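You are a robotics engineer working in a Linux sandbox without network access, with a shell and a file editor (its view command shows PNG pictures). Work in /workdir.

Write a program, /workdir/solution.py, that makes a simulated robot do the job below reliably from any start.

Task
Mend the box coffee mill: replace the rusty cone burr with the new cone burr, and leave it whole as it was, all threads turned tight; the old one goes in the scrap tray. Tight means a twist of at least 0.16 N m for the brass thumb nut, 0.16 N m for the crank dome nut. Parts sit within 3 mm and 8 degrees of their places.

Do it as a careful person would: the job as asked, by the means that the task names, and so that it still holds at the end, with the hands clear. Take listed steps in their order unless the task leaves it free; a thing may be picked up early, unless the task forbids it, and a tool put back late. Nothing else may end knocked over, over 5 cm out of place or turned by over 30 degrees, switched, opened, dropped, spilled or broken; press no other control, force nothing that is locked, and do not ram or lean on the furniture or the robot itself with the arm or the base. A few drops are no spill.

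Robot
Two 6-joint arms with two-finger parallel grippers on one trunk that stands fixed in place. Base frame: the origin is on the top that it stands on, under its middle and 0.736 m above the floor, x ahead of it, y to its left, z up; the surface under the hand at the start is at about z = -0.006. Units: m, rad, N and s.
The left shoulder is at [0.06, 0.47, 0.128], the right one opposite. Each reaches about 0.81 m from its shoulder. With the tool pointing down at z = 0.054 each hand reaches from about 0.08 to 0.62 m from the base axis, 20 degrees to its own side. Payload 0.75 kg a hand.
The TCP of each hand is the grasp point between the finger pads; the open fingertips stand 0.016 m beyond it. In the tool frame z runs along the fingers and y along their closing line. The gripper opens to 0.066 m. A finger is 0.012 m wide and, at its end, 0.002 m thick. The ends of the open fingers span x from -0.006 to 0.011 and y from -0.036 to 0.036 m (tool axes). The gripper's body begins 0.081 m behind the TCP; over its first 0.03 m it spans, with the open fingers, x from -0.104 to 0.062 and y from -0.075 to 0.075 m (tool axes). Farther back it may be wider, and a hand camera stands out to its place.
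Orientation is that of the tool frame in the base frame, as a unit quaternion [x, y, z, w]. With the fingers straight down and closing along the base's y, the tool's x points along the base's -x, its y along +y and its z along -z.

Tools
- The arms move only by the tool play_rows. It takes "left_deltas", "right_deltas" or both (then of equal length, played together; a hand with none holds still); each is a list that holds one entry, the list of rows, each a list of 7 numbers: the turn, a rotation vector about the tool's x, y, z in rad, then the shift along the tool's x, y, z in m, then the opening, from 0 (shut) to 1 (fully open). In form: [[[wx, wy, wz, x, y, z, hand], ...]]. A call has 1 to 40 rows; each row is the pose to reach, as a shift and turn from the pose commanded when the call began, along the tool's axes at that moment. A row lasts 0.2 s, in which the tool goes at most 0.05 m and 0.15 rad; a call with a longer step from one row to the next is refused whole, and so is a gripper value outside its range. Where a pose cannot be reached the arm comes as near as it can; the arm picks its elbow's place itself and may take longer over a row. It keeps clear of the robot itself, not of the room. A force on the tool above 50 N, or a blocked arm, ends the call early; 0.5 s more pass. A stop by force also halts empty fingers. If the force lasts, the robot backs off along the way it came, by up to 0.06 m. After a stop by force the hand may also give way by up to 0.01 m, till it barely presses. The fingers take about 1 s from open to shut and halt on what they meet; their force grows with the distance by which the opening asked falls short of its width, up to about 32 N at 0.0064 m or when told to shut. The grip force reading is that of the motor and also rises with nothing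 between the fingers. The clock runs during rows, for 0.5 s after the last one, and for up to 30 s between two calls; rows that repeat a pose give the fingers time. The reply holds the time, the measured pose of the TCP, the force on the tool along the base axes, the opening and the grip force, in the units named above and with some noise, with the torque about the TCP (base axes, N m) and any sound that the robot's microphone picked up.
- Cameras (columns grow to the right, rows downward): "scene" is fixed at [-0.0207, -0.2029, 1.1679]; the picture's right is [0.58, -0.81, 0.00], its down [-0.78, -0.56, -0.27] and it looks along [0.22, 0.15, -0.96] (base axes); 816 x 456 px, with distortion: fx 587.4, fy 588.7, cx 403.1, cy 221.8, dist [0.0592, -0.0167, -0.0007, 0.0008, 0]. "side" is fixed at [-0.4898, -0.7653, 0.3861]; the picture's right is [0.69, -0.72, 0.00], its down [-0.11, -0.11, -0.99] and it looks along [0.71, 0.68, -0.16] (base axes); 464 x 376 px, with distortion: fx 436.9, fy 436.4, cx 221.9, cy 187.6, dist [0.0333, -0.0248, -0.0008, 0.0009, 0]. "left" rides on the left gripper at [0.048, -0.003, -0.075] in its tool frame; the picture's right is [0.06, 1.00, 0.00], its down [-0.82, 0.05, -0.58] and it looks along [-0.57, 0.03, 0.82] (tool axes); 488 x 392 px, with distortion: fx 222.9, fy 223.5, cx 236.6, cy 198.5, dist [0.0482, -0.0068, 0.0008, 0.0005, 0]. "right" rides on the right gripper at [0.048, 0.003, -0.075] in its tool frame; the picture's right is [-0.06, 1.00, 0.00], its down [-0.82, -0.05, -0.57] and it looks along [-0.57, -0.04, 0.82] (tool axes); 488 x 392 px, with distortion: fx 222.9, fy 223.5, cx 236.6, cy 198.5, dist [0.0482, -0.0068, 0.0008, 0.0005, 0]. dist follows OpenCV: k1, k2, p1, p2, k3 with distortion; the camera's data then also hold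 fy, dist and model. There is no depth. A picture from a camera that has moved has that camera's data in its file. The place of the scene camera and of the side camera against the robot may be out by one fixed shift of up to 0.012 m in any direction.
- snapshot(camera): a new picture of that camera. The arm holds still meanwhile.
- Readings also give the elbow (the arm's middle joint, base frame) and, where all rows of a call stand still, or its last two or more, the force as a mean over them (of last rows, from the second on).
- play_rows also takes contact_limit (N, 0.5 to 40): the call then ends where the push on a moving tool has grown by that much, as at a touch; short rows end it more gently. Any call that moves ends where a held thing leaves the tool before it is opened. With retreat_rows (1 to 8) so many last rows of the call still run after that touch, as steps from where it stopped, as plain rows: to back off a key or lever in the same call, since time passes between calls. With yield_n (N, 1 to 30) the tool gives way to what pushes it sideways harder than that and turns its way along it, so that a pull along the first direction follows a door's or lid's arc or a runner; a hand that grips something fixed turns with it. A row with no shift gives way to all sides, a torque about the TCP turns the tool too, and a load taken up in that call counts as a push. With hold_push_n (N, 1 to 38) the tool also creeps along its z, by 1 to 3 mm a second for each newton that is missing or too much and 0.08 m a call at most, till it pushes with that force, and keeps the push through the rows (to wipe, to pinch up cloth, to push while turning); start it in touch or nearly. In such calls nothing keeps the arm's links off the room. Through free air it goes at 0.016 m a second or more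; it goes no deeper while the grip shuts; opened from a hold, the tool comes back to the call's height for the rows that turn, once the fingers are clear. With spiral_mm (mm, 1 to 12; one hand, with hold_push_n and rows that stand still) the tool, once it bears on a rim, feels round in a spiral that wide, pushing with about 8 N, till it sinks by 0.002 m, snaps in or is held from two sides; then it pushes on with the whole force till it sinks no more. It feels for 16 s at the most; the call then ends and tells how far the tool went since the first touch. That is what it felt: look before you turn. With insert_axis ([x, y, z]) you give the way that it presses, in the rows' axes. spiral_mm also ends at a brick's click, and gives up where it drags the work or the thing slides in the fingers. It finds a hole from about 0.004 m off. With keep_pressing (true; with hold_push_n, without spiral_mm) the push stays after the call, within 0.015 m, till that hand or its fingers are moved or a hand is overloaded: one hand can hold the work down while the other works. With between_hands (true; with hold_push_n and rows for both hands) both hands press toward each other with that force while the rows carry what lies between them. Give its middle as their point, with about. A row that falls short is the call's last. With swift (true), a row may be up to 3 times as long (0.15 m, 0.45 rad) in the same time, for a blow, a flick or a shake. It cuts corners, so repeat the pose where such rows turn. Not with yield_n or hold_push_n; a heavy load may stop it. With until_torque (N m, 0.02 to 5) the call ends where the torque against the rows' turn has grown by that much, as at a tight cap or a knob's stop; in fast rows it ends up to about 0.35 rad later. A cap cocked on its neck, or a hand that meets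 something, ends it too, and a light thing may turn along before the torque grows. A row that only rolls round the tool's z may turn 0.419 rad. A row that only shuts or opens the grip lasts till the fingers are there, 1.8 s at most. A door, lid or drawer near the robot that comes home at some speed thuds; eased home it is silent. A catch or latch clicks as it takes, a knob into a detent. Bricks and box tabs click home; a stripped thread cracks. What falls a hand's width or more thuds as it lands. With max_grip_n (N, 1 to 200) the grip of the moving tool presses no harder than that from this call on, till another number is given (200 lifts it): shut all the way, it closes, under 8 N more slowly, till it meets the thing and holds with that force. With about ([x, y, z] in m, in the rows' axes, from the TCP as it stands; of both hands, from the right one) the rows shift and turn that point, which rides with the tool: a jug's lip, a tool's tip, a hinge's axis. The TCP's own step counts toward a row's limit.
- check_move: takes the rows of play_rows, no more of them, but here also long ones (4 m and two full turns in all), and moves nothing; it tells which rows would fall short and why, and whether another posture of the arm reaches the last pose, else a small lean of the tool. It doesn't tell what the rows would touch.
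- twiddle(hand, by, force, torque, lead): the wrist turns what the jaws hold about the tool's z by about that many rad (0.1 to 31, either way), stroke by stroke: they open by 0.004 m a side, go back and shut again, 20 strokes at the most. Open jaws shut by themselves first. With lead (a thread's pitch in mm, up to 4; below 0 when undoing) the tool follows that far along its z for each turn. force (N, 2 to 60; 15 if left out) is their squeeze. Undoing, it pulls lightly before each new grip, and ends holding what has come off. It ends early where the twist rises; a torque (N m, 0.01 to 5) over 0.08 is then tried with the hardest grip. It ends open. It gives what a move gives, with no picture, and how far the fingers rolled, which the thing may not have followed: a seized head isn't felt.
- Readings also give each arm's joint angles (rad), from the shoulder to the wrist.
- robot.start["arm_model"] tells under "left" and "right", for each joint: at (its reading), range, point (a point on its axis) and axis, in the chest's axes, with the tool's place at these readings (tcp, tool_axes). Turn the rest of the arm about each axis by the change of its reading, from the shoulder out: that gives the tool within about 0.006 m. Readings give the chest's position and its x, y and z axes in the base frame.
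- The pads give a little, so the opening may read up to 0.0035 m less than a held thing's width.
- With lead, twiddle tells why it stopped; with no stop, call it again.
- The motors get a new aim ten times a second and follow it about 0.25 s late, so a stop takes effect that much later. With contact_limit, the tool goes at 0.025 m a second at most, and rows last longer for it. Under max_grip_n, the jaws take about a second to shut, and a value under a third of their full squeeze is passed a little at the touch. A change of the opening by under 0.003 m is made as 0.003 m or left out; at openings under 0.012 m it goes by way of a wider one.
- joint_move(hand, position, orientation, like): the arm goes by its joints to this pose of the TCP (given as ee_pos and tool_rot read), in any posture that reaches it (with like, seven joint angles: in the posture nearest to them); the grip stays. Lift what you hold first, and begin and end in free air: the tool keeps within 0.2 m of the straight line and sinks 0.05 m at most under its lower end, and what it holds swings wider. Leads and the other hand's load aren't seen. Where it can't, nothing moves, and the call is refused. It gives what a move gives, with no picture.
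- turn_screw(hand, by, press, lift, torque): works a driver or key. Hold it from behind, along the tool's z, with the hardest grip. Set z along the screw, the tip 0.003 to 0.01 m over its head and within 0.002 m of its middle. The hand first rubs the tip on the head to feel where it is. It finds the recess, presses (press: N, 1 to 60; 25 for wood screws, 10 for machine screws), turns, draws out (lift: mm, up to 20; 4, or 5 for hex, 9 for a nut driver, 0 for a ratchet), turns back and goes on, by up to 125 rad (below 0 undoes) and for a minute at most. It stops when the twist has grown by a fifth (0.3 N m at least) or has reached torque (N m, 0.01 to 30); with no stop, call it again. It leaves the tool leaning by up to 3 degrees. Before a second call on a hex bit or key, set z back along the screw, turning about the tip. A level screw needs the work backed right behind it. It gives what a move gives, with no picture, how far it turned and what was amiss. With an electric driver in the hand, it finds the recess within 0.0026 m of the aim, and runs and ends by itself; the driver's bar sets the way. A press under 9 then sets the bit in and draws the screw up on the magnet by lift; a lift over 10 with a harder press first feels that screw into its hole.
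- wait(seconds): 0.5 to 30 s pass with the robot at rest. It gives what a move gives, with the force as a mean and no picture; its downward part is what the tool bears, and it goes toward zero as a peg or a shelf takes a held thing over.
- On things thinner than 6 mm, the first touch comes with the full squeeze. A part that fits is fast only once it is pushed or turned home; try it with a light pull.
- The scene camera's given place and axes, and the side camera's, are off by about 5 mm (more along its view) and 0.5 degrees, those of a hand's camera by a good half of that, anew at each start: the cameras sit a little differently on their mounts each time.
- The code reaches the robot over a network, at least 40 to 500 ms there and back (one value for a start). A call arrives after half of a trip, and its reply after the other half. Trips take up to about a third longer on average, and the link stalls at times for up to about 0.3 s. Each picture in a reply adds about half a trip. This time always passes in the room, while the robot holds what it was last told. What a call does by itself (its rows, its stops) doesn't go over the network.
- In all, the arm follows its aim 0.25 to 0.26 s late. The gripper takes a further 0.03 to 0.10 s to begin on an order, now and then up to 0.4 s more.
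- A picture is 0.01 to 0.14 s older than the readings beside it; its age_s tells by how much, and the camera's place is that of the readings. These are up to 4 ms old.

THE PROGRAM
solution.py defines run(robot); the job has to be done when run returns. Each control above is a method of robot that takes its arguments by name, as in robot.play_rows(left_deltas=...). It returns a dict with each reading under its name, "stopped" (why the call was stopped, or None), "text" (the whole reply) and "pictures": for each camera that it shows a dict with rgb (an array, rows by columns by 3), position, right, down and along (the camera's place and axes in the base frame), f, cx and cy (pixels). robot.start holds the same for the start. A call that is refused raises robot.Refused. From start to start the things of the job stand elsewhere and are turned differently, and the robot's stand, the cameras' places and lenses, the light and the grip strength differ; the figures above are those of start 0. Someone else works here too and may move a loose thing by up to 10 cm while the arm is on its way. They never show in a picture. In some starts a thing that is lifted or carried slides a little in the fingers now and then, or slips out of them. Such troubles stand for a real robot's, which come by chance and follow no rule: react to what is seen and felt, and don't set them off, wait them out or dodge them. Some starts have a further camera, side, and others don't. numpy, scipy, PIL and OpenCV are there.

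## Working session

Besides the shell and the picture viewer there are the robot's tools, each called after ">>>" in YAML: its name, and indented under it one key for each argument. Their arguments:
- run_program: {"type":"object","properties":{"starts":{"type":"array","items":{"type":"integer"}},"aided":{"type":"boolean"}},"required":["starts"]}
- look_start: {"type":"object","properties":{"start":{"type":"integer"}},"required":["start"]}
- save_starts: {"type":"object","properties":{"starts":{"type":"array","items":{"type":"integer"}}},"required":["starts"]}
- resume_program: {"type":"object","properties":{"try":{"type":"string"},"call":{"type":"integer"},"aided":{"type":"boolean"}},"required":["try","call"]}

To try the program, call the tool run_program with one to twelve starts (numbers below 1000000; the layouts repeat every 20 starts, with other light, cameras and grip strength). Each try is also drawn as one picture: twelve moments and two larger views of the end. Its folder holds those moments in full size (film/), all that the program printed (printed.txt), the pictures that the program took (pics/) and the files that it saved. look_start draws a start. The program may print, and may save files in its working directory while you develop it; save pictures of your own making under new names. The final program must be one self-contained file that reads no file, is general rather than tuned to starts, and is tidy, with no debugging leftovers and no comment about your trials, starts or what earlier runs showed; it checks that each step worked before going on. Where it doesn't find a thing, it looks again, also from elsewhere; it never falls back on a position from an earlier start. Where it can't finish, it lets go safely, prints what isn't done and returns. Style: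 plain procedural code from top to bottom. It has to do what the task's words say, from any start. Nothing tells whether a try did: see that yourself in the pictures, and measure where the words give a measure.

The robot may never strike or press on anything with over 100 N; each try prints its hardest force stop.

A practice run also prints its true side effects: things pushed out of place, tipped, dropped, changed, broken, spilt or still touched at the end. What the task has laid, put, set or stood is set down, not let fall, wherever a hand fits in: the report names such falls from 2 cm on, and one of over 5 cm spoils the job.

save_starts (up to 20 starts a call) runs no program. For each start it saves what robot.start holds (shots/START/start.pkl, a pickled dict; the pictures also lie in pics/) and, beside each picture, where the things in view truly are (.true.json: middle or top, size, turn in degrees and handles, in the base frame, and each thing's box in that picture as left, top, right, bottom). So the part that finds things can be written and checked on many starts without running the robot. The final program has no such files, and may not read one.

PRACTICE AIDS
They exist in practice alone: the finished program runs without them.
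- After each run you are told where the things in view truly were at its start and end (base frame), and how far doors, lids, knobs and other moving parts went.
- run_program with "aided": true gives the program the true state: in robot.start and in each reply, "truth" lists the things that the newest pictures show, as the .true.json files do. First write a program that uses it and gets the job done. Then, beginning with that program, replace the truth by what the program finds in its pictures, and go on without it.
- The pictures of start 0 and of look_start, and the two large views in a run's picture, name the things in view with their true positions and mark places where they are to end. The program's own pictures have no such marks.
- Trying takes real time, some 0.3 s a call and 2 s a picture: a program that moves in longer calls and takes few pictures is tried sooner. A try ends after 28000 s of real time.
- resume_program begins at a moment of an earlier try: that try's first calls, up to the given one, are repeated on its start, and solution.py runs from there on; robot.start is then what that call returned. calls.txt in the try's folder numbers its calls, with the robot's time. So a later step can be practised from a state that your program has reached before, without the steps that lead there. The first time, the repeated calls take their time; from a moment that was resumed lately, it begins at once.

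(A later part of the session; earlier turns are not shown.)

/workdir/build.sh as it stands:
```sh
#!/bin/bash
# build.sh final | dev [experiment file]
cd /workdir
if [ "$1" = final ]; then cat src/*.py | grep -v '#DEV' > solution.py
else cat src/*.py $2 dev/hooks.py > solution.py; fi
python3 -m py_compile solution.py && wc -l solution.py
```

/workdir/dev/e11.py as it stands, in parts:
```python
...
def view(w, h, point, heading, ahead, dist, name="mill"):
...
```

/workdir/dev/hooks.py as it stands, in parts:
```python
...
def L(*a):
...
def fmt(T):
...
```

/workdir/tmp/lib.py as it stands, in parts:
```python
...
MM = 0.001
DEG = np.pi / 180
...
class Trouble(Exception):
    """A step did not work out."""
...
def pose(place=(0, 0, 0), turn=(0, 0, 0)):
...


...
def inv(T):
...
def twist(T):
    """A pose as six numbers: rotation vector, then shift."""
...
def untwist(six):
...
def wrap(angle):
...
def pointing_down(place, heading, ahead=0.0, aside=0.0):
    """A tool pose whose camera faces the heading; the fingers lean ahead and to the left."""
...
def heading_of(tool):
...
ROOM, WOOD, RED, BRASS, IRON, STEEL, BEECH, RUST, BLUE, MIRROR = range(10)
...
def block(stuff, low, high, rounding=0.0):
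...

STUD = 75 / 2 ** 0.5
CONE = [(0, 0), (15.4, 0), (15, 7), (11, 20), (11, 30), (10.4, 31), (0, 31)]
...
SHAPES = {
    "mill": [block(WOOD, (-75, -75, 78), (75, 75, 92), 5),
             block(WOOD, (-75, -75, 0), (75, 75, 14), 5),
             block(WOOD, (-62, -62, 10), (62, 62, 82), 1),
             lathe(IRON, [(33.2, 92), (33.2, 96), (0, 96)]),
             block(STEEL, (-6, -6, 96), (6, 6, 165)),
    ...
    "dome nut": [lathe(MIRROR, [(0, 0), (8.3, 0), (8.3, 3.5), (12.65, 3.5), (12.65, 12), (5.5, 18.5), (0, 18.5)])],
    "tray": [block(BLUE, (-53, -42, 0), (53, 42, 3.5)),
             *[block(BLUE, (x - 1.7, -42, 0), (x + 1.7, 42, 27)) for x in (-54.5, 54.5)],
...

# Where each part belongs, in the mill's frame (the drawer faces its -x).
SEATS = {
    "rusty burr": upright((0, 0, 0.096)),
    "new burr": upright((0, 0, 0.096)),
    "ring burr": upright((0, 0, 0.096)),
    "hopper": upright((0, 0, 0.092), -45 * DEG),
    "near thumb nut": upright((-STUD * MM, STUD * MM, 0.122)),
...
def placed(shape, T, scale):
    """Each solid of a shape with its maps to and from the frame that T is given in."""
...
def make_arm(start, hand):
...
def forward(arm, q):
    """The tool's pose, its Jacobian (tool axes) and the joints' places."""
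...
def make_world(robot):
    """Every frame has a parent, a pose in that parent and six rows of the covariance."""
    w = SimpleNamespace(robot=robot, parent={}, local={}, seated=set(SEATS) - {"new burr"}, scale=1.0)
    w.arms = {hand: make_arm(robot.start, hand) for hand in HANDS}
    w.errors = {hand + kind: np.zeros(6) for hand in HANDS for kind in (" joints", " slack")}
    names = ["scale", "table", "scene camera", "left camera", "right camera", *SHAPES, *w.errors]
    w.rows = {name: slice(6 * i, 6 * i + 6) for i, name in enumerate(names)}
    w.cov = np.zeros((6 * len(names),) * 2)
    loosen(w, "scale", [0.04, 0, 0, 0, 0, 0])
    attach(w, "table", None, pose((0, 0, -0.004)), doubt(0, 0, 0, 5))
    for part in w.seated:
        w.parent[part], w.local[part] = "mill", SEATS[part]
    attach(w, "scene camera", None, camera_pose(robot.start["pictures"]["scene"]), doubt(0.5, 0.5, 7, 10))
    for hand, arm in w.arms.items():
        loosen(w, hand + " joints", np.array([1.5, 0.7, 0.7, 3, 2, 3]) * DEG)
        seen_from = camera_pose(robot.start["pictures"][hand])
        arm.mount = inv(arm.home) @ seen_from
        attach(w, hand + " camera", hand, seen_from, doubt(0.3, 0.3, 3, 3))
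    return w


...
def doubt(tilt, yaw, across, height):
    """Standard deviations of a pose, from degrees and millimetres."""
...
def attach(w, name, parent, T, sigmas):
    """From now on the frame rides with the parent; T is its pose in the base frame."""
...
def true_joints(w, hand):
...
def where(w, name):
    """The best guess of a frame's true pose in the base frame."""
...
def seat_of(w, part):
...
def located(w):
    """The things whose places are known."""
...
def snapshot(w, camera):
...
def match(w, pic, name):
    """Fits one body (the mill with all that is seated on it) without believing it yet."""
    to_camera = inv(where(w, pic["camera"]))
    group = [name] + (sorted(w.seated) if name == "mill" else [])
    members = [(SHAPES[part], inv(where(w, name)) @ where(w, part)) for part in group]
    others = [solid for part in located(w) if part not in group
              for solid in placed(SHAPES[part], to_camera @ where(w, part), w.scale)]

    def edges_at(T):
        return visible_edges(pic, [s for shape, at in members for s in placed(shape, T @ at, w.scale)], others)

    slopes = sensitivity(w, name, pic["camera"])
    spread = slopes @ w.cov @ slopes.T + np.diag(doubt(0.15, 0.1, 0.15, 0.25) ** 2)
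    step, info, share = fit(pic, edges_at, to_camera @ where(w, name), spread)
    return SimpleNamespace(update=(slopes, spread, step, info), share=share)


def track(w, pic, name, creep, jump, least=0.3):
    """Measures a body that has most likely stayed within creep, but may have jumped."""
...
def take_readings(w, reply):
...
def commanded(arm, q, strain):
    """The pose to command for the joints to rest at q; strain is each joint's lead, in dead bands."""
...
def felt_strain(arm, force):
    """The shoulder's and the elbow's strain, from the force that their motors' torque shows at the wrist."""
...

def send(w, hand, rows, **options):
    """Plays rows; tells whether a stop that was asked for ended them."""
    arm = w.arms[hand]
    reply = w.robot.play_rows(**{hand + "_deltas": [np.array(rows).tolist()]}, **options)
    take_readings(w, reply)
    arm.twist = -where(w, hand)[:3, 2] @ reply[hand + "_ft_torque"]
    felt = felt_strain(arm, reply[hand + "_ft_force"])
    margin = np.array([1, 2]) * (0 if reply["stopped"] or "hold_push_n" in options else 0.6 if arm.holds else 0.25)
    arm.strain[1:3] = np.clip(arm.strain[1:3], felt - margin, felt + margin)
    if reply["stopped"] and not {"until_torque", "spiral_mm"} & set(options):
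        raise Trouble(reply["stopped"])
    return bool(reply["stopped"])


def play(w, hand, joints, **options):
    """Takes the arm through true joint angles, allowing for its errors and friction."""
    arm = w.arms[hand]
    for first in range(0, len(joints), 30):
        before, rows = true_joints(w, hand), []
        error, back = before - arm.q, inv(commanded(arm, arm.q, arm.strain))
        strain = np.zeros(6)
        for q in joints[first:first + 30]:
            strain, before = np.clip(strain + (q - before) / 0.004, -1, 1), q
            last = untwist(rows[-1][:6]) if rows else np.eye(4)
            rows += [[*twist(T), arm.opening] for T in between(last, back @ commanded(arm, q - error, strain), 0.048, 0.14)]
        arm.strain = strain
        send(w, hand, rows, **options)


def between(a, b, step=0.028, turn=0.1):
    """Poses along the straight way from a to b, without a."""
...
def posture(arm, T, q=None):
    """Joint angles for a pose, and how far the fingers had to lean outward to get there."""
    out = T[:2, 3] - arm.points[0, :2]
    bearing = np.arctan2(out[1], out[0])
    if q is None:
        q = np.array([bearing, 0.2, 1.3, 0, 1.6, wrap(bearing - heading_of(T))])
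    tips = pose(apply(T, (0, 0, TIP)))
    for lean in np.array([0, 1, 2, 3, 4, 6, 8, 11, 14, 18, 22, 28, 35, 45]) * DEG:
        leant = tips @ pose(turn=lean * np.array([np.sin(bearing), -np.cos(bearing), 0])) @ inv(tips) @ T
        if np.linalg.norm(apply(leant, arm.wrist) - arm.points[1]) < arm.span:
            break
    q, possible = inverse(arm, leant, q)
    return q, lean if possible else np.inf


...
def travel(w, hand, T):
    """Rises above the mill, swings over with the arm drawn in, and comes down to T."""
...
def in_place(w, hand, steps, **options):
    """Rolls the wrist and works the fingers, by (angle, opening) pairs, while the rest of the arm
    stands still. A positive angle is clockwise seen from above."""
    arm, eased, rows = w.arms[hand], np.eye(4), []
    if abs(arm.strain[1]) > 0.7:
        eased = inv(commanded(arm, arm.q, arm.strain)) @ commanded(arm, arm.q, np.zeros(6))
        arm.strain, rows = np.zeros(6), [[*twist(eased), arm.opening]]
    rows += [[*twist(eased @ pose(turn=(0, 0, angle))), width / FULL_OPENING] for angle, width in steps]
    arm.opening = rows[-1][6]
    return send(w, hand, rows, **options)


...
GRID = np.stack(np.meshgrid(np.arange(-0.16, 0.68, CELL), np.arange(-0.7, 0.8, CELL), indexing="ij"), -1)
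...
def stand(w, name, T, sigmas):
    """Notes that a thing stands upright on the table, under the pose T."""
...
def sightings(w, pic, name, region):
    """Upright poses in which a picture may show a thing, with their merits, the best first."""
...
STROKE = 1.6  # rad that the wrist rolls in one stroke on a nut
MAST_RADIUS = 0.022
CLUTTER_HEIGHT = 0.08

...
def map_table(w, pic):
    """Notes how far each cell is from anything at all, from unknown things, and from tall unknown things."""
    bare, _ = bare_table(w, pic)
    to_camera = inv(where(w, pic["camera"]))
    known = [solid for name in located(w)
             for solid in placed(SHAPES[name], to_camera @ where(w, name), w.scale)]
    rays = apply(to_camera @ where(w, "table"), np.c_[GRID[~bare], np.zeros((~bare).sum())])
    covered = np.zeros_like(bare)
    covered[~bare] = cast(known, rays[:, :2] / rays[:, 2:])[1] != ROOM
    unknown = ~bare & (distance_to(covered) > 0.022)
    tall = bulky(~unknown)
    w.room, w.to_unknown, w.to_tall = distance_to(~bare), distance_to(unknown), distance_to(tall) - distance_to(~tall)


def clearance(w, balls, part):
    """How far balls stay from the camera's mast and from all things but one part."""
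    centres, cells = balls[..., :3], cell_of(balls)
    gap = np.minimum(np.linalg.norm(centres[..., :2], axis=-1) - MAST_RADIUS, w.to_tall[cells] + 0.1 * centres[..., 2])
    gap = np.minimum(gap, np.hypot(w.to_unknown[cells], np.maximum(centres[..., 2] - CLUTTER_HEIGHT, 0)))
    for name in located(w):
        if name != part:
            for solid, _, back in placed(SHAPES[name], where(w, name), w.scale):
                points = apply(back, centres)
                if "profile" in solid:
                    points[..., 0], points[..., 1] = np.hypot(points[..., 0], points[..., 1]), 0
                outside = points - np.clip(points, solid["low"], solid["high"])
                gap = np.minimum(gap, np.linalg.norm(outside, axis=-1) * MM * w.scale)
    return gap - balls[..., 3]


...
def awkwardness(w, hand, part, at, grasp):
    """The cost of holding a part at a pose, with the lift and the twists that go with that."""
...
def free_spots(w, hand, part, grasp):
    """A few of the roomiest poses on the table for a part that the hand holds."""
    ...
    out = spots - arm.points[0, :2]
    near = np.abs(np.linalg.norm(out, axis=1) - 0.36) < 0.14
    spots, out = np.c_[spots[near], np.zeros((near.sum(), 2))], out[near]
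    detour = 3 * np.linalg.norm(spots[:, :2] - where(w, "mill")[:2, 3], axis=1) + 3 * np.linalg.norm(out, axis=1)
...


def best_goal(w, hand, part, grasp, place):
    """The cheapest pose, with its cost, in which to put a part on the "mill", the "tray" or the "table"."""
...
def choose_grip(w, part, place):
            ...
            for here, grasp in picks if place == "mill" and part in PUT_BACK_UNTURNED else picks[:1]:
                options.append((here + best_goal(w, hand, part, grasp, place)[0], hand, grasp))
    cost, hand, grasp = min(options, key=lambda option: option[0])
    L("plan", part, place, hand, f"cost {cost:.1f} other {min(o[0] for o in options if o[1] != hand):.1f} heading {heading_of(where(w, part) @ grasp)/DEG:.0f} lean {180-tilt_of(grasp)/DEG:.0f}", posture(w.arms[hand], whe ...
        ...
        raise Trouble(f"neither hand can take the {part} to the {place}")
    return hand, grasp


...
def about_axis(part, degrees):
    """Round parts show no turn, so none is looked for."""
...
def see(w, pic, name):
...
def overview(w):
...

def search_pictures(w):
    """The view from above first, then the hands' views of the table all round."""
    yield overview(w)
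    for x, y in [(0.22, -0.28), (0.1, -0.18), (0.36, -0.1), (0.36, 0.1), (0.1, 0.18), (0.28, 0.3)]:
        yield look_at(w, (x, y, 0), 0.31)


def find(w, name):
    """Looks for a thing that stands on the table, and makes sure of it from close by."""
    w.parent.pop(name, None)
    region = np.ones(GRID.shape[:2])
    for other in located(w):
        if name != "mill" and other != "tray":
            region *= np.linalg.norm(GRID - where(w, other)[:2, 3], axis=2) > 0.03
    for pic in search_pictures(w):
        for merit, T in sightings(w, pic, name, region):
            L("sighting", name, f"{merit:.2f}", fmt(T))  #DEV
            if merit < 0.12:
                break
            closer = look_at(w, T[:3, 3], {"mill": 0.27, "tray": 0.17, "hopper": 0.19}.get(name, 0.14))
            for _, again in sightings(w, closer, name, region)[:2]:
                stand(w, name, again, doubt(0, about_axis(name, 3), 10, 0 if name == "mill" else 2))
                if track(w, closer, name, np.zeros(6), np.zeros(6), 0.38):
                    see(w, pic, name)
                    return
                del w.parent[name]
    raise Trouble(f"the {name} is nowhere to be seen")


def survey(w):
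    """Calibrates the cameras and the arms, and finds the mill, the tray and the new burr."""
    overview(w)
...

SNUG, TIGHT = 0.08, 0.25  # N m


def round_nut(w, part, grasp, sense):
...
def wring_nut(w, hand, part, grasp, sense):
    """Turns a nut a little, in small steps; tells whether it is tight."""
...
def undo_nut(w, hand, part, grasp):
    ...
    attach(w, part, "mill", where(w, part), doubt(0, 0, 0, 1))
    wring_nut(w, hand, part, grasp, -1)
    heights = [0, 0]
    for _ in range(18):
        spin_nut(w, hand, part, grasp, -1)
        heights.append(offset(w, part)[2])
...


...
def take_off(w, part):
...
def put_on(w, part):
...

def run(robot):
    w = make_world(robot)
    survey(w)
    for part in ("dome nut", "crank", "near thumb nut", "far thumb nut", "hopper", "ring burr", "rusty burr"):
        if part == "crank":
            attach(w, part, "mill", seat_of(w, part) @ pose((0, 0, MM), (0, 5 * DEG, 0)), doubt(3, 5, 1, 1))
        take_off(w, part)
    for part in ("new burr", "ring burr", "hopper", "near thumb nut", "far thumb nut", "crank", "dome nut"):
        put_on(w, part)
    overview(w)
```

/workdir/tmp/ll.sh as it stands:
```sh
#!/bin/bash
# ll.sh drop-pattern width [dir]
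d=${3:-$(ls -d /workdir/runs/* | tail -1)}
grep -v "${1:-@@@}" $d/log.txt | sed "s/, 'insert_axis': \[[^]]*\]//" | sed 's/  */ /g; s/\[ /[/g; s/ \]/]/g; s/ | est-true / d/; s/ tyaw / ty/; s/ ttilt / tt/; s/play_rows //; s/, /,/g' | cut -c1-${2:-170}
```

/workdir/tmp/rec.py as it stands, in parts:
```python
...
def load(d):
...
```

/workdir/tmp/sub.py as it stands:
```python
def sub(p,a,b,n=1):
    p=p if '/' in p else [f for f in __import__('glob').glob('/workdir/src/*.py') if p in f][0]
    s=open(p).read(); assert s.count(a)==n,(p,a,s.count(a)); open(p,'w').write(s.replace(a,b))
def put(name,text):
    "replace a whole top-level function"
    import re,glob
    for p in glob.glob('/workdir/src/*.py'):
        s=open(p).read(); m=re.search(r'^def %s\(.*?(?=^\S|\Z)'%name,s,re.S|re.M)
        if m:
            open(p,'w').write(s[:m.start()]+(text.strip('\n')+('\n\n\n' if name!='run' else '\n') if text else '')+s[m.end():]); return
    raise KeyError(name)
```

```bash
cd /workdir && tmp/ll.sh @@@ 190 runs/027_start7 | sed -n '46,53p;66,80p;134,143p;190,204p'; sed -n '142,147p;192,206p' <(tmp/ll.sh @@@ 190 runs/027_start1)
```

```text
[36 125s] >> find new burr
[37 129s] . r 29 [15.9 7.8 54.7 219.5 -450.6 -159.2] p [-6.9 18.6 286.9] F [1.5,-10.3,-7.6] Tz -0.02 w 0.0659 q6 0.752 !{'right hand out of reach,approached as far as the arm can': "row 2 (r
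[38 129s] sighting new burr 0.47 [226.3 -183.9 -3.7] yaw 0.0 lean [0. 0.]
[39 131s] . r 30 [-2.9 15.8 -118.6 35.8 -249.8 -39.4] p [-6.9 18.6 286.9] F [1.6,-10.2,-8.5] Tz -0.05 w 0.0659 q6 0.752 !{'right hand out of reach,approached as far as the arm can': "row 2 (
[40 132s] . r 35 [-17.5 18.9 -164.1 44.5 -337.9 97.8] p [-6.9 18.6 286.9] F [1.2,-10.9,-7.2] Tz 0.0 w 0.0659 q6 0.752 !{'right hand out of reach,approached as far as the arm can': "row 1 (ro
[41 132s] see r new burr OK 0.38 chi 1.0 [97.3 218. -3.7] yaw 0.0 lean [0. 0.] d[-124.7 405. 0.1] ty-119.0 tt0
[41 132s] see s new burr OK JUMP(0.37) 0.57 chi 2.2 [0. -0. 0. -18.2 -1.3 0.4] [79.4 216.7 -3.3] yaw 0.0 lean [0. 0.] d[-142.6 403.7 0.5] ty-119.0 tt0
[42 134s] . r 29 [15.7 7.8 54.6 221.6 -449.2 -157.3] p [-6.9 18.6 286.9] F [1.4,-10.2,-7.8] Tz 0.03 w 0.0659 q6 0.752 !{'right hand out of reach,approached as far as the arm can': "row 1 (ro
[52 149s] >> wring_nut left dome nut -1
[53 152s] . l 6 [0.2 -0.1 46.2 -1.7 -1.4 1.3] p [246.9 -2.4 187.8] F [-4.0,7.6,-4.5] Tz 0.0 w 0.0359 q6 -0.15 
[54 153s] . l 2 [0. 0. 0. 0. 0. 0.] p [245.2 -3.3 188.6] F [-4.9,13.9,-1.3] Tz 0.05 w 0.0222 q6 -0.152 
[55 154s] . l 2 [-0.1 -1.3 -3.5 1.6 -0.6 -11.6] p [245.4 -3.8 188.7] F [5.0,-12.3,0.1] Tz -0.08 w 0.0222 q6 -0.103 
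[56 155s] . l 2 [0.1 0.9 -3.4 -0.8 0.2 8.1] p [245.6 -3.7 188.7] F [-2.6,8.6,-2.5] Tz -0.17 w 0.0222 q6 -0.056 
[57 156s] . l 1 [0. 0. -3.4 0. 0. 0.] p [245.7 -3.6 188.7] F [-4.0,7.5,-2.2] Tz -0.15 w 0.0222 q6 0.009 
[58 157s] . l 1 [0. 0. -3.4 0. 0. 0.] p [246.2 -3.3 188.6] F [-4.7,12.2,-4.9] Tz -0.1 w 0.0218 q6 0.077 
[59 158s] . l 1 [0. 0. -3.4 0. 0. 0.] p [246.5 -3. 188.6] F [4.4,-8.6,4.5] Tz -0.07 w 0.0218 q6 0.134 
[60 159s] . l 1 [0. 0. -3.4 0. 0. 0.] p [246.7 -2.9 188.6] F [2.5,-8.6,6.3] Tz -0.03 w 0.0218 q6 0.197 
[61 160s] . l 1 [0. 0. -3.4 0. 0. 0.] p [246.7 -2.8 188.8] F [3.5,-10.4,6.0] Tz -0.02 w 0.0218 q6 0.257 
[62 161s] . l 1 [0. 0. -3.4 0. 0. 0.] p [246.9 -2.7 188.8] F [4.4,-9.8,6.5] Tz -0.07 w 0.0218 q6 0.316 
[63 162s] . l 1 [0. 0. -3.4 0. 0. 0.] p [247. -2.6 188.8] F [2.5,-5.3,2.5] Tz -0.03 w 0.0218 q6 0.379 
[63 162s] twists [0. -8. -17. -15.1 -9.9 -7. -3.1 -2. -7. -2.9]
[64 164s] . l 2 [0. 0. 0. 0. 0. 0.] p [247.2 -2.5 187.7] F [4.1,-9.1,4.0] Tz 0.0 w 0.0359 q6 0.379 
[65 164s] see l mill OK 0.63 chi 0.8 [249.9 1.5 -3.4] yaw -14.1 lean [0. 0.] s 0.954 d[2.9 1.5 0.5] ty-104.0 tt0
[102 296s] . l 29 [-0.3 -0.6 -45. 148.7 401.8 92.9] p [321.7 417.3 105.2] F [-0.7,-0.1,2.3] Tz -0.04 w 0.0226 q6 0.429 
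[103 296s] see l dome nut OK 0.68 chi 0.1 [319.8 420.5 86.2] yaw 30.0 lean [-0. 0.4] d[-0.2 2.6 1.] ty6.0 tt0
[104 297s] . l 3 [-0.5 -0.1 -0.1 0.2 -0.6 70.] p [320.9 414.8 35.7] F [0.8,-0.1,2.2] Tz 0.03 w 0.0226 q6 0.45 
[105 299s] . l 4 [-0.1 0. -0. -2.3 3. 18.2] p [323.4 417.3 17.5] F [0.6,0.3,3.8] Tz 0.02 w 0.0226 q6 0.438 
[106 300s] . l 4 [0.3 -0.5 -0.1 -2.1 -2. -3.3] {'hold_push_n': 3} p [324.5 416.9 15.8] F [-0.3,0.4,3.1] Tz -0.05 w 0.0226 q6 0.438 
[106 300s] >> let_go left dome nut table
[107 302s] . l 3 [0.3 -0.7 0. -2.6 -1.3 -3.3] p [325. 416.6 15.5] F [1.2,-0.4,-0.9] Tz -0.01 w 0.0355 q6 0.438 
[108 304s] . l 4 [0.3 -0.5 0.1 -2. -1.7 -43.8] p [325.9 416.2 55.1] F [0.6,-0.5,-5.0] Tz 0.0 w 0.0355 q6 0.445 
[109 304s] see l dome nut OK 0.49 chi 1.5 [322.3 419.8 1.5] yaw 30.0 lean [0. 0.] d[-0.7 2.8 5.3] ty6.0 tt0
[109 304s] >> take_off crank
[140 355s] >> wring_nut left near thumb nut -1
[141 358s] . l 6 [0.1 -1.2 46. -1.1 0.2 -8.6] p [210.5 58.9 132.4] F [2.8,-5.9,0.1] Tz 0.02 w 0.0335 q6 -0.117 
[142 359s] . l 1 [0.3 0.7 -0.1 1.5 -0.9 1.3] p [209.6 58.9 132.4] F [1.9,-4.9,-0.4] Tz 0.01 w 0.0335 q6 -0.119 
[143 360s] . l 2 [0. 0. 0. 0. 0. 0.] p [209. 59.3 132.4] F [1.5,-4.8,-0.6] Tz 0.04 w 0.0218 q6 -0.117 
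[144 361s] . l 1 [0. 0. -3.4 0. 0. 0.] p [209. 59.4 132.4] F [0.2,-2.5,0.7] Tz -0.08 w 0.0218 q6 -0.07 
[145 362s] . l 1 [0. 0. -3.4 0. 0. 0.] p [209.1 59.4 132.4] F [0.8,-2.4,0.0] Tz -0.02 w 0.0218 q6 -0.012 
[146 363s] . l 1 [0. 0. -3.4 0. 0. 0.] p [209.2 59.4 132.4] F [0.1,-1.9,0.7] Tz -0.04 w 0.0218 q6 0.051 
[147 364s] . l 1 [0. 0. -3.4 0. 0. 0.] p [209.3 59.5 132.4] F [0.5,-1.0,-0.2] Tz 0.01 w 0.0218 q6 0.112 
[148 365s] . l 1 [0. 0. -3.4 0. 0. 0.] p [209.3 59.5 132.5] F [0.6,-1.6,-0.3] Tz -0.06 w 0.0218 q6 0.171 
[149 366s] . l 1 [0. 0. -3.4 0. 0. 0.] p [209.4 59.6 132.5] F [1.1,0.1,0.5] Tz -0.05 w 0.0218 q6 0.237 
[150 367s] . l 1 [0. 0. -3.4 0. 0. 0.] p [209.5 59.6 132.5] F [0.8,-1.9,-0.2] Tz -0.05 w 0.0218 q6 0.288 
[151 368s] . l 1 [0. 0. -3.4 0. 0. 0.] p [209.5 59.7 132.5] F [0.5,-0.5,-1.0] Tz 0.0 w 0.0218 q6 0.353 
[152 369s] . l 1 [0. 0. -3.4 0. 0. 0.] p [209.5 59.9 132.5] F [1.2,-1.2,-0.4] Tz -0.07 w 0.0218 q6 0.41 
[152 369s] twists [0. -7.9 -1.9 -4. 0.9 -6. -5.2 -4.9 -0.3 -7.]
[153 370s] . l 2 [0. 0. 0. 0. 0. 0.] p [209.1 61.1 132.5] F [-0.5,1.4,-2.0] Tz -0.04 w 0.0339 q6 0.422 
[109 352s] >> let_go right dome nut table
[110 354s] . r 3 [0.6 -2.1 -0.1 -7.4 -1.8 -9.5] p [13. -217.5 24.2] F [0.3,-0.4,-4.1] Tz 0.05 w 0.036 q6 -0.326 
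[111 356s] . r 4 [-0.2 -0.6 -0.4 -2.5 2.2 -43.4] p [11.5 -215.6 66.] F [0.9,0.9,-6.2] Tz 0.02 w 0.036 q6 -0.316 
[112 356s] see r dome nut OK 0.37 chi 0.8 [15.2 -220.5 -3.4] yaw 60.2 lean [0. 0.] d[3.2 -4.5 -0.7] ty74.0 tt0
[112 356s] >> take_off crank
[112 356s] plan crank table right cost 11.3 other 12.5 heading -5 lean 0 (array([1.2,0.4,1.2,-0.1,1.6,1.3]),np.float64(0.0))
[142 424s] >> wring_nut left near thumb nut -1
[143 428s] . l 6 [0.1 -0.3 46.2 -0.8 -2.7 -3.8] p [185.8 23.7 149.8] F [-2.8,8.8,-2.4] Tz 0.05 w 0.0339 q6 -0.126 
[144 429s] . l 3 [-0. -0.4 -0.2 1.2 0. -3.3] p [183.4 23.2 149.8] F [0.3,-1.8,1.1] Tz 0.0 w 0.0244 q6 -0.127 
[145 430s] . l 1 [0. 0. -3.4 0. 0. 0.] p [183.5 23.2 149.8] F [1.2,-5.7,4.3] Tz -0.07 w 0.0244 q6 -0.079 
[146 432s] . l 1 [0. 0. -3.4 0. 0. 0.] p [183.6 23.2 149.9] F [1.5,-6.2,6.1] Tz -0.07 w 0.0244 q6 -0.014 
[147 433s] . l 2 [0. -1.3 -3.4 -2.6 -0.4 -8.6] p [184.3 23.7 150.2] F [-2.7,8.1,-12.9] Tz -0.01 w 0.0244 q6 0.047 
[148 434s] . l 2 [-0.2 2.6 -3.6 6.1 1.1 17.2] p [184.4 24. 149.8] F [0.7,-3.7,8.3] Tz -0.07 w 0.0244 q6 0.103 
[149 436s] . l 2 [0.3 -2.1 -3.3 -3.1 -1. -15.] p [184.5 24.1 149.9] F [-1.8,2.6,-7.5] Tz -0.02 w 0.0244 q6 0.162 
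[150 437s] . l 2 [-0.3 1.4 -3.5 2.9 0.9 9.4] p [184.5 24. 149.9] F [3.4,-7.7,5.5] Tz -0.09 w 0.0244 q6 0.229 
[151 438s] . l 1 [0. 0. -3.4 0. 0. 0.] p [184.6 24.1 149.9] F [3.0,-9.6,6.5] Tz -0.04 w 0.0244 q6 0.288 
[152 440s] . l 1 [0. 0. -3.4 0. 0. 0.] p [184.6 24.1 149.9] F [0.4,-1.5,1.4] Tz -0.04 w 0.0244 q6 0.346 
[153 441s] . l 1 [0. 0. -3.4 0. 0. 0.] p [184.7 24.2 149.9] F [1.1,-2.4,3.6] Tz -0.09 w 0.0244 q6 0.405 
[153 441s] twists [0. -6.9 -6.9 -1. -7. -2. -8.9 -3.9 -4. -9.]
[154 443s] . l 3 [0.4 -0.8 0. -1.3 -0.9 -6.2] p [184.7 24.3 150.7] F [1.6,-6.4,-0.1] Tz -0.02 w 0.0345 q6 0.414 
[155 443s] see l mill OK 0.50 chi 1.4 [240.5 -34.2 -4.9] yaw -5.9 lean [0. 0.] s 1.052 d[3.5 1.8 -1.8] ty-96.0 tt0
```

```bash
cd /workdir && tmp/ll.sh @@@ 170 runs/027_start7 | sed -n '29,45p'; tmp/ll.sh @@@ 170 runs/027_start0 | sed -n '64,80p'; cat tmp/sv.py
```

```text
[25 86s] see r mill OK 0.63 chi 1.0 [248.9 0.9 -3.2] yaw -14.6 lean [0. 0.] s 0.954 d[1.9 1.9 0.7] ty-104.0 tt0
[25 86s] >> find tray
[26 93s] . r 28 [-1.2 0.7 114.6 359.2 195.5 -54.9] p [239.6 -445.6 319.8] F [4.6,1.9,4.1] Tz 0.0 w 0.0659 q6 0.143 
[27 93s] sighting tray 0.42 [283. 232.5 -3.5] yaw 48.0 lean [0. 0.]
[28 101s] . l 22 [0.1 1.3 -40.3 -30.3 -222.2 156.7] p [261.8 214.8 167.3] F [0.4,-0.5,3.3] Tz -0.01 w 0.0659 q6 1.555 
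[29 101s] see l tray NO 0.38 chi 0.9 [284. 235.4 -3.2] yaw 44.5 lean [0. 0.] d[3. 5.4 -1.3] ty-133.0 tt0
[29 101s] sighting tray 0.16 [-6. 14.5 -5.] yaw 1.6 lean [0. 0.]
[30 108s] . l 22 [-0.1 -1.4 40.2 -117.8 189.3 -159.4] p [240.8 437.3 320.3] F [4.2,-1.6,3.1] Tz -0.01 w 0.0659 q6 0.141 
[31 114s] . r 30 [-1.6 -0.8 57.8 219.3 433.6 42.8] p [18.8 -15. 267.4] F [1.1,-11.6,-5.1] Tz -0.01 w 0.0659 q6 2.667 
[32 115s] . r 7 [-0.5 0.9 2. 54.1 -7.3 93.] p [10.6 -5.7 261.3] F [1.5,-12.6,-5.7] Tz 0.05 w 0.0659 q6 2.7 !{'right hand out of reach,approached as far as the arm can': "
[33 115s] see r tray NO 0.15 chi 1.5 [-125.1 -91.4 -3.2] yaw 40.8 lean [0. 0.] d[-406.1 -321.4 -1.3] ty-133.0 tt0
[33 115s] see r tray NO 0.16 chi 1.2 [-60.5 -53.7 -3.2] yaw 16.4 lean [0. 0.] d[-341.5 -283.7 -1.3] ty-133.0 tt0
[33 115s] sighting tray 0.13 [-86. 214.6 -1.9] yaw -8.9 lean [0. 0.]
[34 124s] . r 30 [-23.8 -0.8 -135.4 47.3 1.1 -23.3] p [-7. 19.1 285.5] F [1.3,-11.5,-5.2] Tz 0.0 w 0.0659 q6 0.757 !{'right hand out of reach,approached as far as the arm
[35 125s] . r 33 [17.2 -36.8 -141.1 -89.8 133.6 152.] p [-7. 19.2 285.3] F [1.7,-11.4,-6.6] Tz 0.0 w 0.0659 q6 0.757 !{'right hand out of reach,approached as far as the a
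[36 125s] see r tray OK 0.64 chi 0.7 [283.8 236.5 -4.2] yaw 46.4 lean [0. 0.] d[2.8 6.5 -2.4] ty-133.0 tt0
[36 125s] see s tray OK 0.53 chi 1.8 [282.8 234.2 -4.6] yaw 47.3 lean [0. 0.] d[1.8 4.2 -2.7] ty-133.0 tt0
[53 135s] . l 1 [0. 0. -3.4 0. 0. 0.] p [167.5 59.5 202.4] F [1.2,-5.3,1.8] Tz -0.04 w 0.0241 q6 0.29 
[54 136s] . l 1 [0. 0. -3.4 0. 0. 0.] p [167.5 59.5 202.4] F [1.7,-5.8,2.1] Tz -0.04 w 0.0241 q6 0.353 
[54 136s] twists [0. -14.2 -14.3 -6. -2. -2.9 -3.9 -3.9 -4. -3.9]
[55 137s] . l 2 [0. 0. 0. 0. 0. 0.] p [168.6 59.4 202.4] F [1.5,-6.4,0.5] Tz -0.02 w 0.0361 q6 0.361 
[56 137s] see l mill OK 0.53 chi 0.5 [164.6 64.3 -2.1] yaw 4.3 lean [0. 0.] s 1.052 d[-0.4 -1.7 3.] ty-86.0 tt0
[56 137s] see l dome nut OK 0.57 chi 0.3 rel -0.0d [0. 0. 0.4] tilt 0.0 d[-0.4 -1.7 3.3] ty-56.0 tt0
[57 139s] . l 4 [-0.2 -0.9 30.9 0. 0.3 -2.1] p [168.3 57.6 203.7] F [2.9,-10.0,0.3] Tz 0.03 w 0.0361 q6 -0.169 
[58 140s] . l 1 [0.1 1.2 -0. 0.9 0.2 3.9] p [168. 58.4 203.8] F [1.0,-6.7,1.8] Tz 0.01 w 0.0361 q6 -0.169 
[59 149s] . l 30 [0. 0. 0. 0. 0. 0.] p [167.9 60. 204.1] F [-1.1,0.0,-1.1] Tz 0.02 w 0.0361 q6 -0.168 
[60 149s] see l mill OK 0.35 chi 0.7 [164.8 64.2 -2.2] yaw 4.4 lean [0. 0.] s 1.052 d[-0.2 -1.8 3.] ty-86.0 tt0
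[60 149s] see l dome nut OK 0.64 chi 1.2 rel 0.0d [0. 0. 1.3] tilt 0.0 d[-0.3 -1.7 3.2] ty-179.0 tt0
[61 151s] . l 1 [-0.2 -0.8 0. -3.1 0.8 -0.] p [168.9 58.7 204.3] F [-0.4,1.3,-1.4] Tz 0.06 w 0.0361 q6 -0.173 
[62 152s] . l 1 [0.3 1.3 -0.2 0.5 -1. 6.5] p [168.6 58.2 203.9] F [0.6,-0.5,3.3] Tz 0.04 w 0.0361 q6 -0.173 
[63 160s] . l 31 [-0.2 -1. 0. -0.5 0.6 -6.] p [169.4 57.7 205.2] F [-0.9,1.5,0.1] Tz 0.0 w 0.0356 q6 -0.164 
[64 160s] see l mill OK 0.33 chi 0.8 [164.8 64.1 -2.2] yaw 4.0 lean [0. 0.] s 1.052 d[-0.2 -1.9 2.9] ty-86.0 tt0
[64 160s] see l dome nut OK 0.63 chi 1.2 rel 0.0d [0. 0. 2.1] tilt 0.0 d[-0.1 -1.7 3.] ty64.0 tt0
[65 162s] . l 1 [0.5 1.3 0.9 1.1 -1.6 5.2] p [169.1 59.3 202.2] F [-1.0,6.8,-2.0] Tz -0.02 w 0.0356 q6 -0.182 
import pickle,json,lib
from lib import *
np.set_printoptions(suppress=True,precision=1,linewidth=200)
def start(k):
    st=pickle.load(open(f'/workdir/shots/{k}/start.pkl','rb')); w=make_world(SimpleNamespace(start=st)); T={}
    import glob
    for f in glob.glob(f'/workdir/shots/{k}/pics/*.true.json'):
        d=json.load(open(f)); d=d if isinstance(d,list) else d['things']
        T.update({t['name']:t for t in d})
    return w,prepare(w,'scene',st['pictures']['scene']),T,st
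```

```bash
cd /workdir/tmp && cat > ed.py <<'E'
from sub import *
# ---- shapes: tray by size
sub('20_','''STUD = 75''','''def tray_shape(x, y):
    """An open tray, from half its length and half its width."""
    walls = [((-x, -y), (3.4 - x, y)), ((x - 3.4, -y), (x, y)), ((-x, -y), (x, 3.4 - y)), ((-x, y - 3.4), (x, y))]
    return [block(BLUE, (1 - x, 1 - y, 0), (x - 1, y - 1, 3.5))] + [block(BLUE, (*a, 0), (*b, 27.5)) for a, b in walls]


STUD = 75''')
s=open('/workdir/src/20_model.py').read(); a=s.index('    "tray": [block'); b=s.index('}\n\n# Where each')
open('/workdir/src/20_model.py','w').write(s[:a]+'    "tray": tray_shape(56, 45),\n'+s[b:])
sub('40_','''seated=set(SEATS) - {"new burr"}, scale=1.0)''','''seated=set(SEATS) - {"new burr"},
                        shapes=dict(SHAPES), scale=1.0, tried=[])''')
sub('40_','[(SHAPES[part], inv','[(w.shapes[part], inv')
sub('40_','placed(SHAPES[part],','placed(w.shapes[part],')
sub('70_','placed(SHAPES[name],','placed(w.shapes[name],',2)
# ---- moving
put('send','''
def send(w, hand, rows, **options):
    """Plays rows; tells whether a stop that was asked for ended them."""
    arm = w.arms[hand]
    aim = forward(arm, arm.q)[0] @ untwist(rows[-1][:6])
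    reply = w.robot.play_rows(**{hand + "_deltas": [np.array(rows).tolist()]}, **options)
    take_readings(w, reply)
    arm.twist = -where(w, hand)[:3, 2] @ reply[hand + "_ft_torque"]
    felt = felt_strain(arm, reply[hand + "_ft_force"])
    margin = np.array([1, 2]) * (0 if reply["stopped"] or "hold_push_n" in options else 0.6 if arm.holds else 0.25)
    arm.strain[1:3] = np.clip(arm.strain[1:3], felt - margin, felt + margin)
    miss = twist(inv(aim) @ forward(arm, arm.q)[0])
    if "out of reach" in reply["text"] and np.linalg.norm(miss * (0.1, 0.1, 0.1, 1, 1, 1)) > 0.02:
        raise Trouble(f"the {hand} arm cannot get there")
    if reply["stopped"] and not {"until_torque", "spiral_mm"} & set(options):
        raise Trouble(reply["stopped"])
    return bool(reply["stopped"])
''')
put('play','''
def play(w, hand, joints, **options):
    """Takes the arm through true joint angles, allowing for its errors and friction."""
    arm, before, strain = w.arms[hand], true_joints(w, hand), np.zeros(6)
    error, aims = before - arm.q, [commanded(arm, arm.q, arm.strain)]
    for q in joints:
        strain, before = np.clip(strain + (q - before) / 0.004, -1, 1), q
        aims += between(aims[-1], commanded(arm, q - error, strain), 0.048, 0.14)
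    for first in range(0, len(aims) - 1, 40):
        arm.strain = strain.copy()
        send(w, hand, [[*twist(inv(aims[first]) @ T), arm.opening] for T in aims[first + 1:first + 41]], **options)
''')
sub('50_','''        q = np.array([bearing, 0.2, 1.3, 0, 1.6, wrap(bearing - heading_of(T))])''','''        sense = arm.axes[0, 2]
        q = np.array([sense * bearing, 0.2, 1.3, 0, 1.6, sense * wrap(bearing - heading_of(T))])''')
sub('50_','''    if abs(arm.strain[1]) > 0.7:''','''    if abs(arm.strain[1]) > 0.7 and (arm.opening > 0 or options):''')
# ---- planning
sub('70_','MAST_RADIUS = 0.022\n','MAST = np.array([(0.013 - 0.32 * z, 0, z, 0.04) for z in np.arange(0, 0.6, 0.02)] + [(0, 0, 0.06, 0.055)])\n')
sub('70_','''    gap = np.minimum(np.linalg.norm(centres[..., :2], axis=-1) - MAST_RADIUS, w.to_tall[cells] + 0.1 * centres[..., 2])
''','''    gap = (np.linalg.norm(centres[..., None, :] - MAST[:, :3], axis=-1) - MAST[:, 3]).min(-1)
    gap = np.minimum(gap, w.to_tall[cells] + 0.1 * centres[..., 2])
''')
sub('70_','''    near = np.abs(np.linalg.norm(out, axis=1) - 0.36) < 0.14
''','''    near = (np.abs(np.linalg.norm(out, axis=1) - 0.36) < 0.14) & (spots[:, 0] > 0.08 - 0.4 * np.abs(spots[:, 1]))
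''')
sub('70_','''                options.append((here + best_goal(w, hand, part, grasp, place)[0], hand, grasp))
''','''                there = best_goal(w, hand, part, grasp, place)[0]
                options.append((here + there + 3 * w.tried.count((part, place, hand)), hand, grasp))
''')
sub('70_','''    return hand, grasp
''','''    w.tried.append((part, place, hand))
    return hand, grasp
''')
# ---- finding
put('look_at','''
def look_at(w, point, distance):
    """Takes a picture of a point from the hand and the side that suit it best."""
    views = [(hand, pointing_down(point, heading * DEG) @ pose((back, 0, -distance)))
             for hand in HANDS for heading in range(0, 360, 20) for back in (0.02, 0.4 * distance)]
    hand, T = min(views, key=lambda view: awkwardness(w, view[0], "ring burr", np.eye(4), view[1])
                  + 30 * np.linalg.norm(view[1][:2, 3] - point[:2]))
    if not w.arms[hand].holds:
        w.arms[hand].opening = 1.0
    travel(w, hand, T)
    return snapshot(w, hand)
''')
put('search_pictures','''
def search_pictures(w):
    """The view from above first, then the hands' views of the table all round."""
    yield overview(w)
    for x, y in [(0.22, -0.28), (0.1, -0.18), (0.36, -0.1), (0.36, 0.1), (0.1, 0.18), (0.28, 0.3)]:
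        yield look_at(w, np.array([x, y, 0]), 0.31)


def measure_tray(w, pic):
    """Tries trays of several lengths and widths on a picture, and keeps the best."""
    def share(shape):
        w.shapes["tray"] = shape
        return match(w, pic, "tray").share

    w.shapes["tray"] = max((tray_shape(x / w.scale, y / w.scale)
                            for x in range(52, 62, 2) for y in range(41, 51, 2)), key=share)
''')
put('find','''
def find(w, name):
    """Looks for a thing that stands on the table, and makes sure of it from close by."""
    w.parent.pop(name, None)
    region = (np.linalg.norm(GRID, axis=2) > 0.06) & (GRID[..., 0] > -0.4 * np.abs(GRID[..., 1]))
    for other in located(w):
        if name not in ("mill", "tray") and other != "tray":
            region &= np.linalg.norm(GRID - where(w, other)[:2, 3], axis=2) > 0.03
    for pic in search_pictures(w):
        for merit, T in sightings(w, pic, name, region):
            L("sighting", name, f"{merit:.2f}", fmt(T))  #DEV
            if merit < 0.12:
                break
            closer = look_at(w, T[:3, 3], {"mill": 0.27, "tray": 0.17, "hopper": 0.19}.get(name, 0.14))
            for _, again in sightings(w, closer, name, region & (np.linalg.norm(GRID - T[:2, 3], axis=2) < 0.13))[:2]:
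                stand(w, name, again, doubt(0, about_axis(name, 3), 10, 0 if name == "mill" else 2))
                if name == "tray":
                    measure_tray(w, closer)
                if track(w, closer, name, np.zeros(6), np.zeros(6), 0.4):
                    see(w, pic, name)
                    return
                del w.parent[name]
    raise Trouble(f"the {name} is nowhere to be seen")
''')
sub('80_','''    wring_nut(w, hand, part, grasp, -1)
''','''    wring_nut(w, hand, part, grasp, -1)
    if "crank" in w.seated:
        attach(w, "crank", "mill", seat_of(w, "crank") @ DROOP, doubt(3, 5, 1, 1))
''')
sub('80_','''SNUG, TIGHT = 0.08, 0.25  # N m
''','''SNUG, TIGHT = 0.08, 0.25  # N m
DROOP = pose((0, 0, MM), (0, 5 * DEG, 0))  # how the crank hangs while its nut is loose
''')
put('run','''
def run(robot):
    w = make_world(robot)
    survey(w)
    for part in ("dome nut", "crank", "near thumb nut", "far thumb nut", "hopper", "ring burr", "rusty burr"):
        take_off(w, part)
    for part in ("new burr", "ring burr", "hopper", "near thumb nut", "far thumb nut", "crank", "dome nut"):
        put_on(w, part)
    overview(w)
''')
E
python3 ed.py && cd .. && ./build.sh dev && cat src/*.py > tmp/lib.py && python3 - <<'E'
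import pickle,sys; sys.path.insert(0,'/workdir/tmp'); import rec
R=rec.load('/workdir/runs/027_start7'); print(R[32][2]['text'][:900])
from lib import *
st=R[0][2]
for h in HANDS:
    a=make_arm(st,h); print(a.axes.round(2).tolist())
    for hd in (-2,0,2): print(h,hd,posture(a,pointing_down((.2,0,.2),hd)))
E
```

```text
1539 solution.py
time_s: 115.4
left_ee_pos: [0.2407, 0.4374, 0.3204]
left_tool_rot: [0.015, 1.0, -0.005, 0.002]
left_ft_force: [4.5, -1.3, 2.6]
left_ft_torque: [-0.11, -0.2, 0.02]
left_gripper_width: 0.0659
left_gripper_force: 0.0
left_joint angles: [0.168, -0.525, 0.0, 1.747, 0.01, 1.916, 0.141]
left_elbow: [-0.0381, 0.486, 0.417]
right_ee_pos: [0.0106, -0.0057, 0.2613]
right_tool_rot: [0.489, 0.872, -0.001, 0.014]
right_ft_force: [1.5, -12.6, -5.7]
right_ft_torque: [0.08, 0.04, 0.05]
right_gripper_width: 0.0659
right_gripper_force: 0.1
right_joint angles: [1.686, 0.449, 0.0, 0.824, -0.023, 1.887, 2.7]
right_elbow: [0.0391, -0.2879, 0.373]
right hand out of reach, approached as far as the arm can: row 1 (row 1: the arm would meet the robot's body; short by 0.007 m and 0.0 rad)
right joints allow a turn about the tool's z of: [0.0, -1.92]
chest position: [0.0, 0.0001, 0.1281]
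chest axes: [[1.0, 0.0, 0.0]
[[0.0, 0.0, -1.0], [0.86, 0.5, 0.0], [0.86, 0.5, 0.0], [-0.48, 0.82, -0.33], [0.86, 0.5, -0.0], [0.01, -0.01, 1.0]]
left -2 (array([ 1.28144071e+00,  4.84797968e-01,  9.72104896e-01, -5.36487215e-04,
        1.68535535e+00, -7.19372953e-01]), np.float64(0.0))
left 0 (array([1.28102880e+00, 4.84126564e-01, 9.73209517e-01, 7.27287039e-04,
       1.68451657e+00, 1.28035855e+00]), np.float64(0.0))
left 2 (array([ 1.28146903e+00,  4.83555432e-01,  9.74149421e-01, -1.70047791e-04,
        1.68317463e+00, -3.00248810e+00]), inf)
[[0.0, 0.0, 1.0], [-0.87, 0.49, 0.0], [-0.87, 0.49, 0.0], [0.45, 0.8, 0.39], [-0.87, 0.49, 0.0], [-0.01, -0.01, -1.0]]
right -2 (array([ 1.28139573e+00,  4.83941869e-01,  9.73526639e-01, -1.43543443e-04,
        1.68321195e+00, -3.00264908e+00]), inf)
right 0 (array([1.28117066e+00, 4.83850765e-01, 9.73676539e-01, 7.97254504e-04,
       1.68419021e+00, 1.28041742e+00]), np.float64(0.0))
right 2 (array([ 1.28122779e+00,  4.84353419e-01,  9.72849508e-01, -5.43386284e-04,
        1.68493287e+00, -7.19677414e-01]), np.float64(0.0))
```

```bash
cd /workdir && tmp/ll.sh "@@@" 150 runs/027_start7 | sed -n '366,400p'
```

```text
[271 669s] >> take_hold left hopper
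[272 671s] . l 3 [0.9 -0. 0.1 0.8 -2.5 -7.4] p [232.5 29.8 148.7] F [0.5,-2.7,0.6] Tz -0.1 w 0.0039 q6 1.604 
[273 671s] see l hopper OK 0.65 chi 0.6 rel 0.7d [-0.1 0. 0.3] tilt 0.3 d[2. 2.7 -0.8] ty-59.0 tt1
[273 671s] >> lift_off left hopper
[274 673s] . l 2 [0.1 -0.2 0.1 2.4 -3.8 -11.5] p [232.1 29.7 155.3] F [-1.1,1.4,-5.0] Tz -0.02 w 0.0039 q6 1.606 
[275 673s] guess l mill OK 0.54 chi 0.4 [251.8 0. -5.3] yaw -14.0 lean [-0.4 0.2] s 0.959 d[2.1 2.3 -1.] ty-104.0 tt0
[275 673s] see l mill OK 0.54 chi 1.3 [251. 0.3 -5.1] yaw -13.9 lean [0. 0.] s 0.959 d[2. 2.3 -0.8] ty-104.0 tt0
[275 673s] see l hopper OK 0.69 chi 1.2 rel 0.5d [-0.6 0.8 6.5] tilt 0.1 d[2.5 3.1 -0.6] ty-59.0 tt0
[276 675s] . l 2 [0.5 -0.1 -0. 2.8 -3.9 -14.6] p [232.4 29.1 165.5] F [1.3,-2.2,-5.6] Tz -0.06 w 0.0039 q6 1.62 
[277 675s] guess l mill OK 0.63 chi 0.4 [251.7 -0.1 -5.1] yaw -14.0 lean [-0.6 0.3] s 0.959 d[1.7 2.3 -0.8] ty-104.0 tt0
[277 675s] see l mill OK 0.61 chi 1.9 [250.6 0.3 -5.1] yaw -13.9 lean [0. 0.] s 0.959 d[1.6 2.3 -0.8] ty-104.0 tt0
[277 675s] see l hopper OK 0.66 chi 0.7 rel 0.8d [-0.1 0.2 16.6] tilt 0.3 d[1.5 3.3 -0.4] ty-59.0 tt0
[278 678s] . l 3 [0.3 0.3 -0. 2.5 -3.8 -17.2] p [231.9 29.4 182.7] F [-0.3,-2.8,-6.5] Tz -0.02 w 0.0039 q6 1.628 
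[279 678s] guess l mill OK 0.61 chi 0.3 [251. -0. -5.3] yaw -13.9 lean [-0.4 0.2] s 0.959 d[1.5 2.3 -1.] ty-104.0 tt0
[279 678s] see l mill OK 0.61 chi 1.3 [250.4 0.3 -5.] yaw -13.9 lean [0. 0.] s 0.959 d[1.4 2.3 -0.7] ty-104.0 tt0
[279 678s] see l hopper OK 0.65 chi 0.5 rel 0.9d [-0. 0.2 34.5] tilt 0.1 d[1.3 2.5 -0.5] ty-59.0 tt0
[280 681s] . l 5 [-0.2 -0.1 0.3 4.9 -6.4 -26.5] p [232.2 28.9 211.9] F [0.9,-2.2,-5.5] Tz 0.02 w 0.0039 q6 1.639 
[281 681s] guess l mill OK 0.58 chi 0.2 [250.7 0.1 -4.9] yaw -13.9 lean [-0.3 0.] s 0.959 d[1.2 2.1 -0.5] ty-104.0 tt0
[281 681s] see l mill OK 0.58 chi 0.7 [250.1 0.1 -5.] yaw -13.8 lean [0. 0.] s 0.959 d[1.1 2.1 -0.7] ty-104.0 tt0
[281 681s] see l hopper OK 0.61 chi 0.7 rel 0.8d [0.2 -0.4 63.7] tilt 0.4 d[1.4 2.8 -0.3] ty-59.0 tt1
[282 684s] . l 7 [-1.5 -0.4 0.1 6.6 -8.5 -27.6] p [232.8 29.7 253.1] F [-4.4,9.0,-6.1] Tz 0.09 w 0.0039 q6 1.662 
[283 684s] guess l mill OK 0.65 chi 0.6 [251.2 0.1 -3.5] yaw -14.0 lean [-0.7 0.1] s 0.959 d[1.2 2.3 0.8] ty-104.0 tt0
[283 684s] see l mill OK 0.64 chi 0.7 [249.9 0.3 -5.] yaw -13.9 lean [0. 0.] s 0.959 d[0.9 2.3 -0.7] ty-104.0 tt0
[283 684s] see l hopper OK 0.61 chi 0.3 rel 1.1d [1.5 0.5 104.2] tilt 0.0 d[1.4 2.8 -0.8] ty-58.0 tt0
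[283 684s] >> set_down left hopper table
[284 692s] . l 30 [4.9 -6.9 -26.9 -433.2 235.2 -24.3] p [484.5 437.8 149.1] F [0.3,0.2,2.5] Tz -0.08 w 0.0039 q6 0.887 
[285 692s] see l hopper OK 0.62 chi 0.6 [512.4 420.6 82.8] yaw -29.9 lean [-0.1 0.2] d[0.3 4.7 0.6] ty-31.0 tt0
[286 694s] . l 3 [-0.2 -0.2 0.1 -9.8 14.8 65.6] p [485.4 435.8 81.6] F [0.2,0.5,2.5] Tz -0.03 w 0.0039 q6 0.824 
[287 695s] . l 4 [-0.2 -0.4 -0.1 -5.4 6.5 16.6] p [484.7 438.2 63.1] F [0.0,0.8,2.8] Tz -0.05 w 0.0039 q6 0.812 
[288 697s] . l 4 [0.6 -0.5 0.2 -0. -3.2 -5.9] {'hold_push_n': 3} p [486.5 438.3 61.8] F [2.9,0.7,3.0] Tz -0.11 w 0.0039 q6 0.805 
[288 697s] >> let_go left hopper table
[289 699s] . l 3 [0.9 -0.6 0.3 -1. -4.6 -6.1] p [486.3 438. 62.] F [-3.1,-0.2,-2.9] Tz 0.01 w 0.0199 q6 0.796 
[290 700s] . l 4 [0.6 -0.5 0.3 6.5 -12. -44.7] p [487.7 438.7 103.5] F [0.4,-0.2,-4.6] Tz 0.05 w 0.0199 q6 0.845 
[291 700s] see l hopper OK 0.62 chi 0.7 [513.9 420.9 -4.1] yaw -29.9 lean [0. 0.] d[-0.1 4.9 0.7] ty-31.0 tt0
[291 700s] >> take_off ring burr
```

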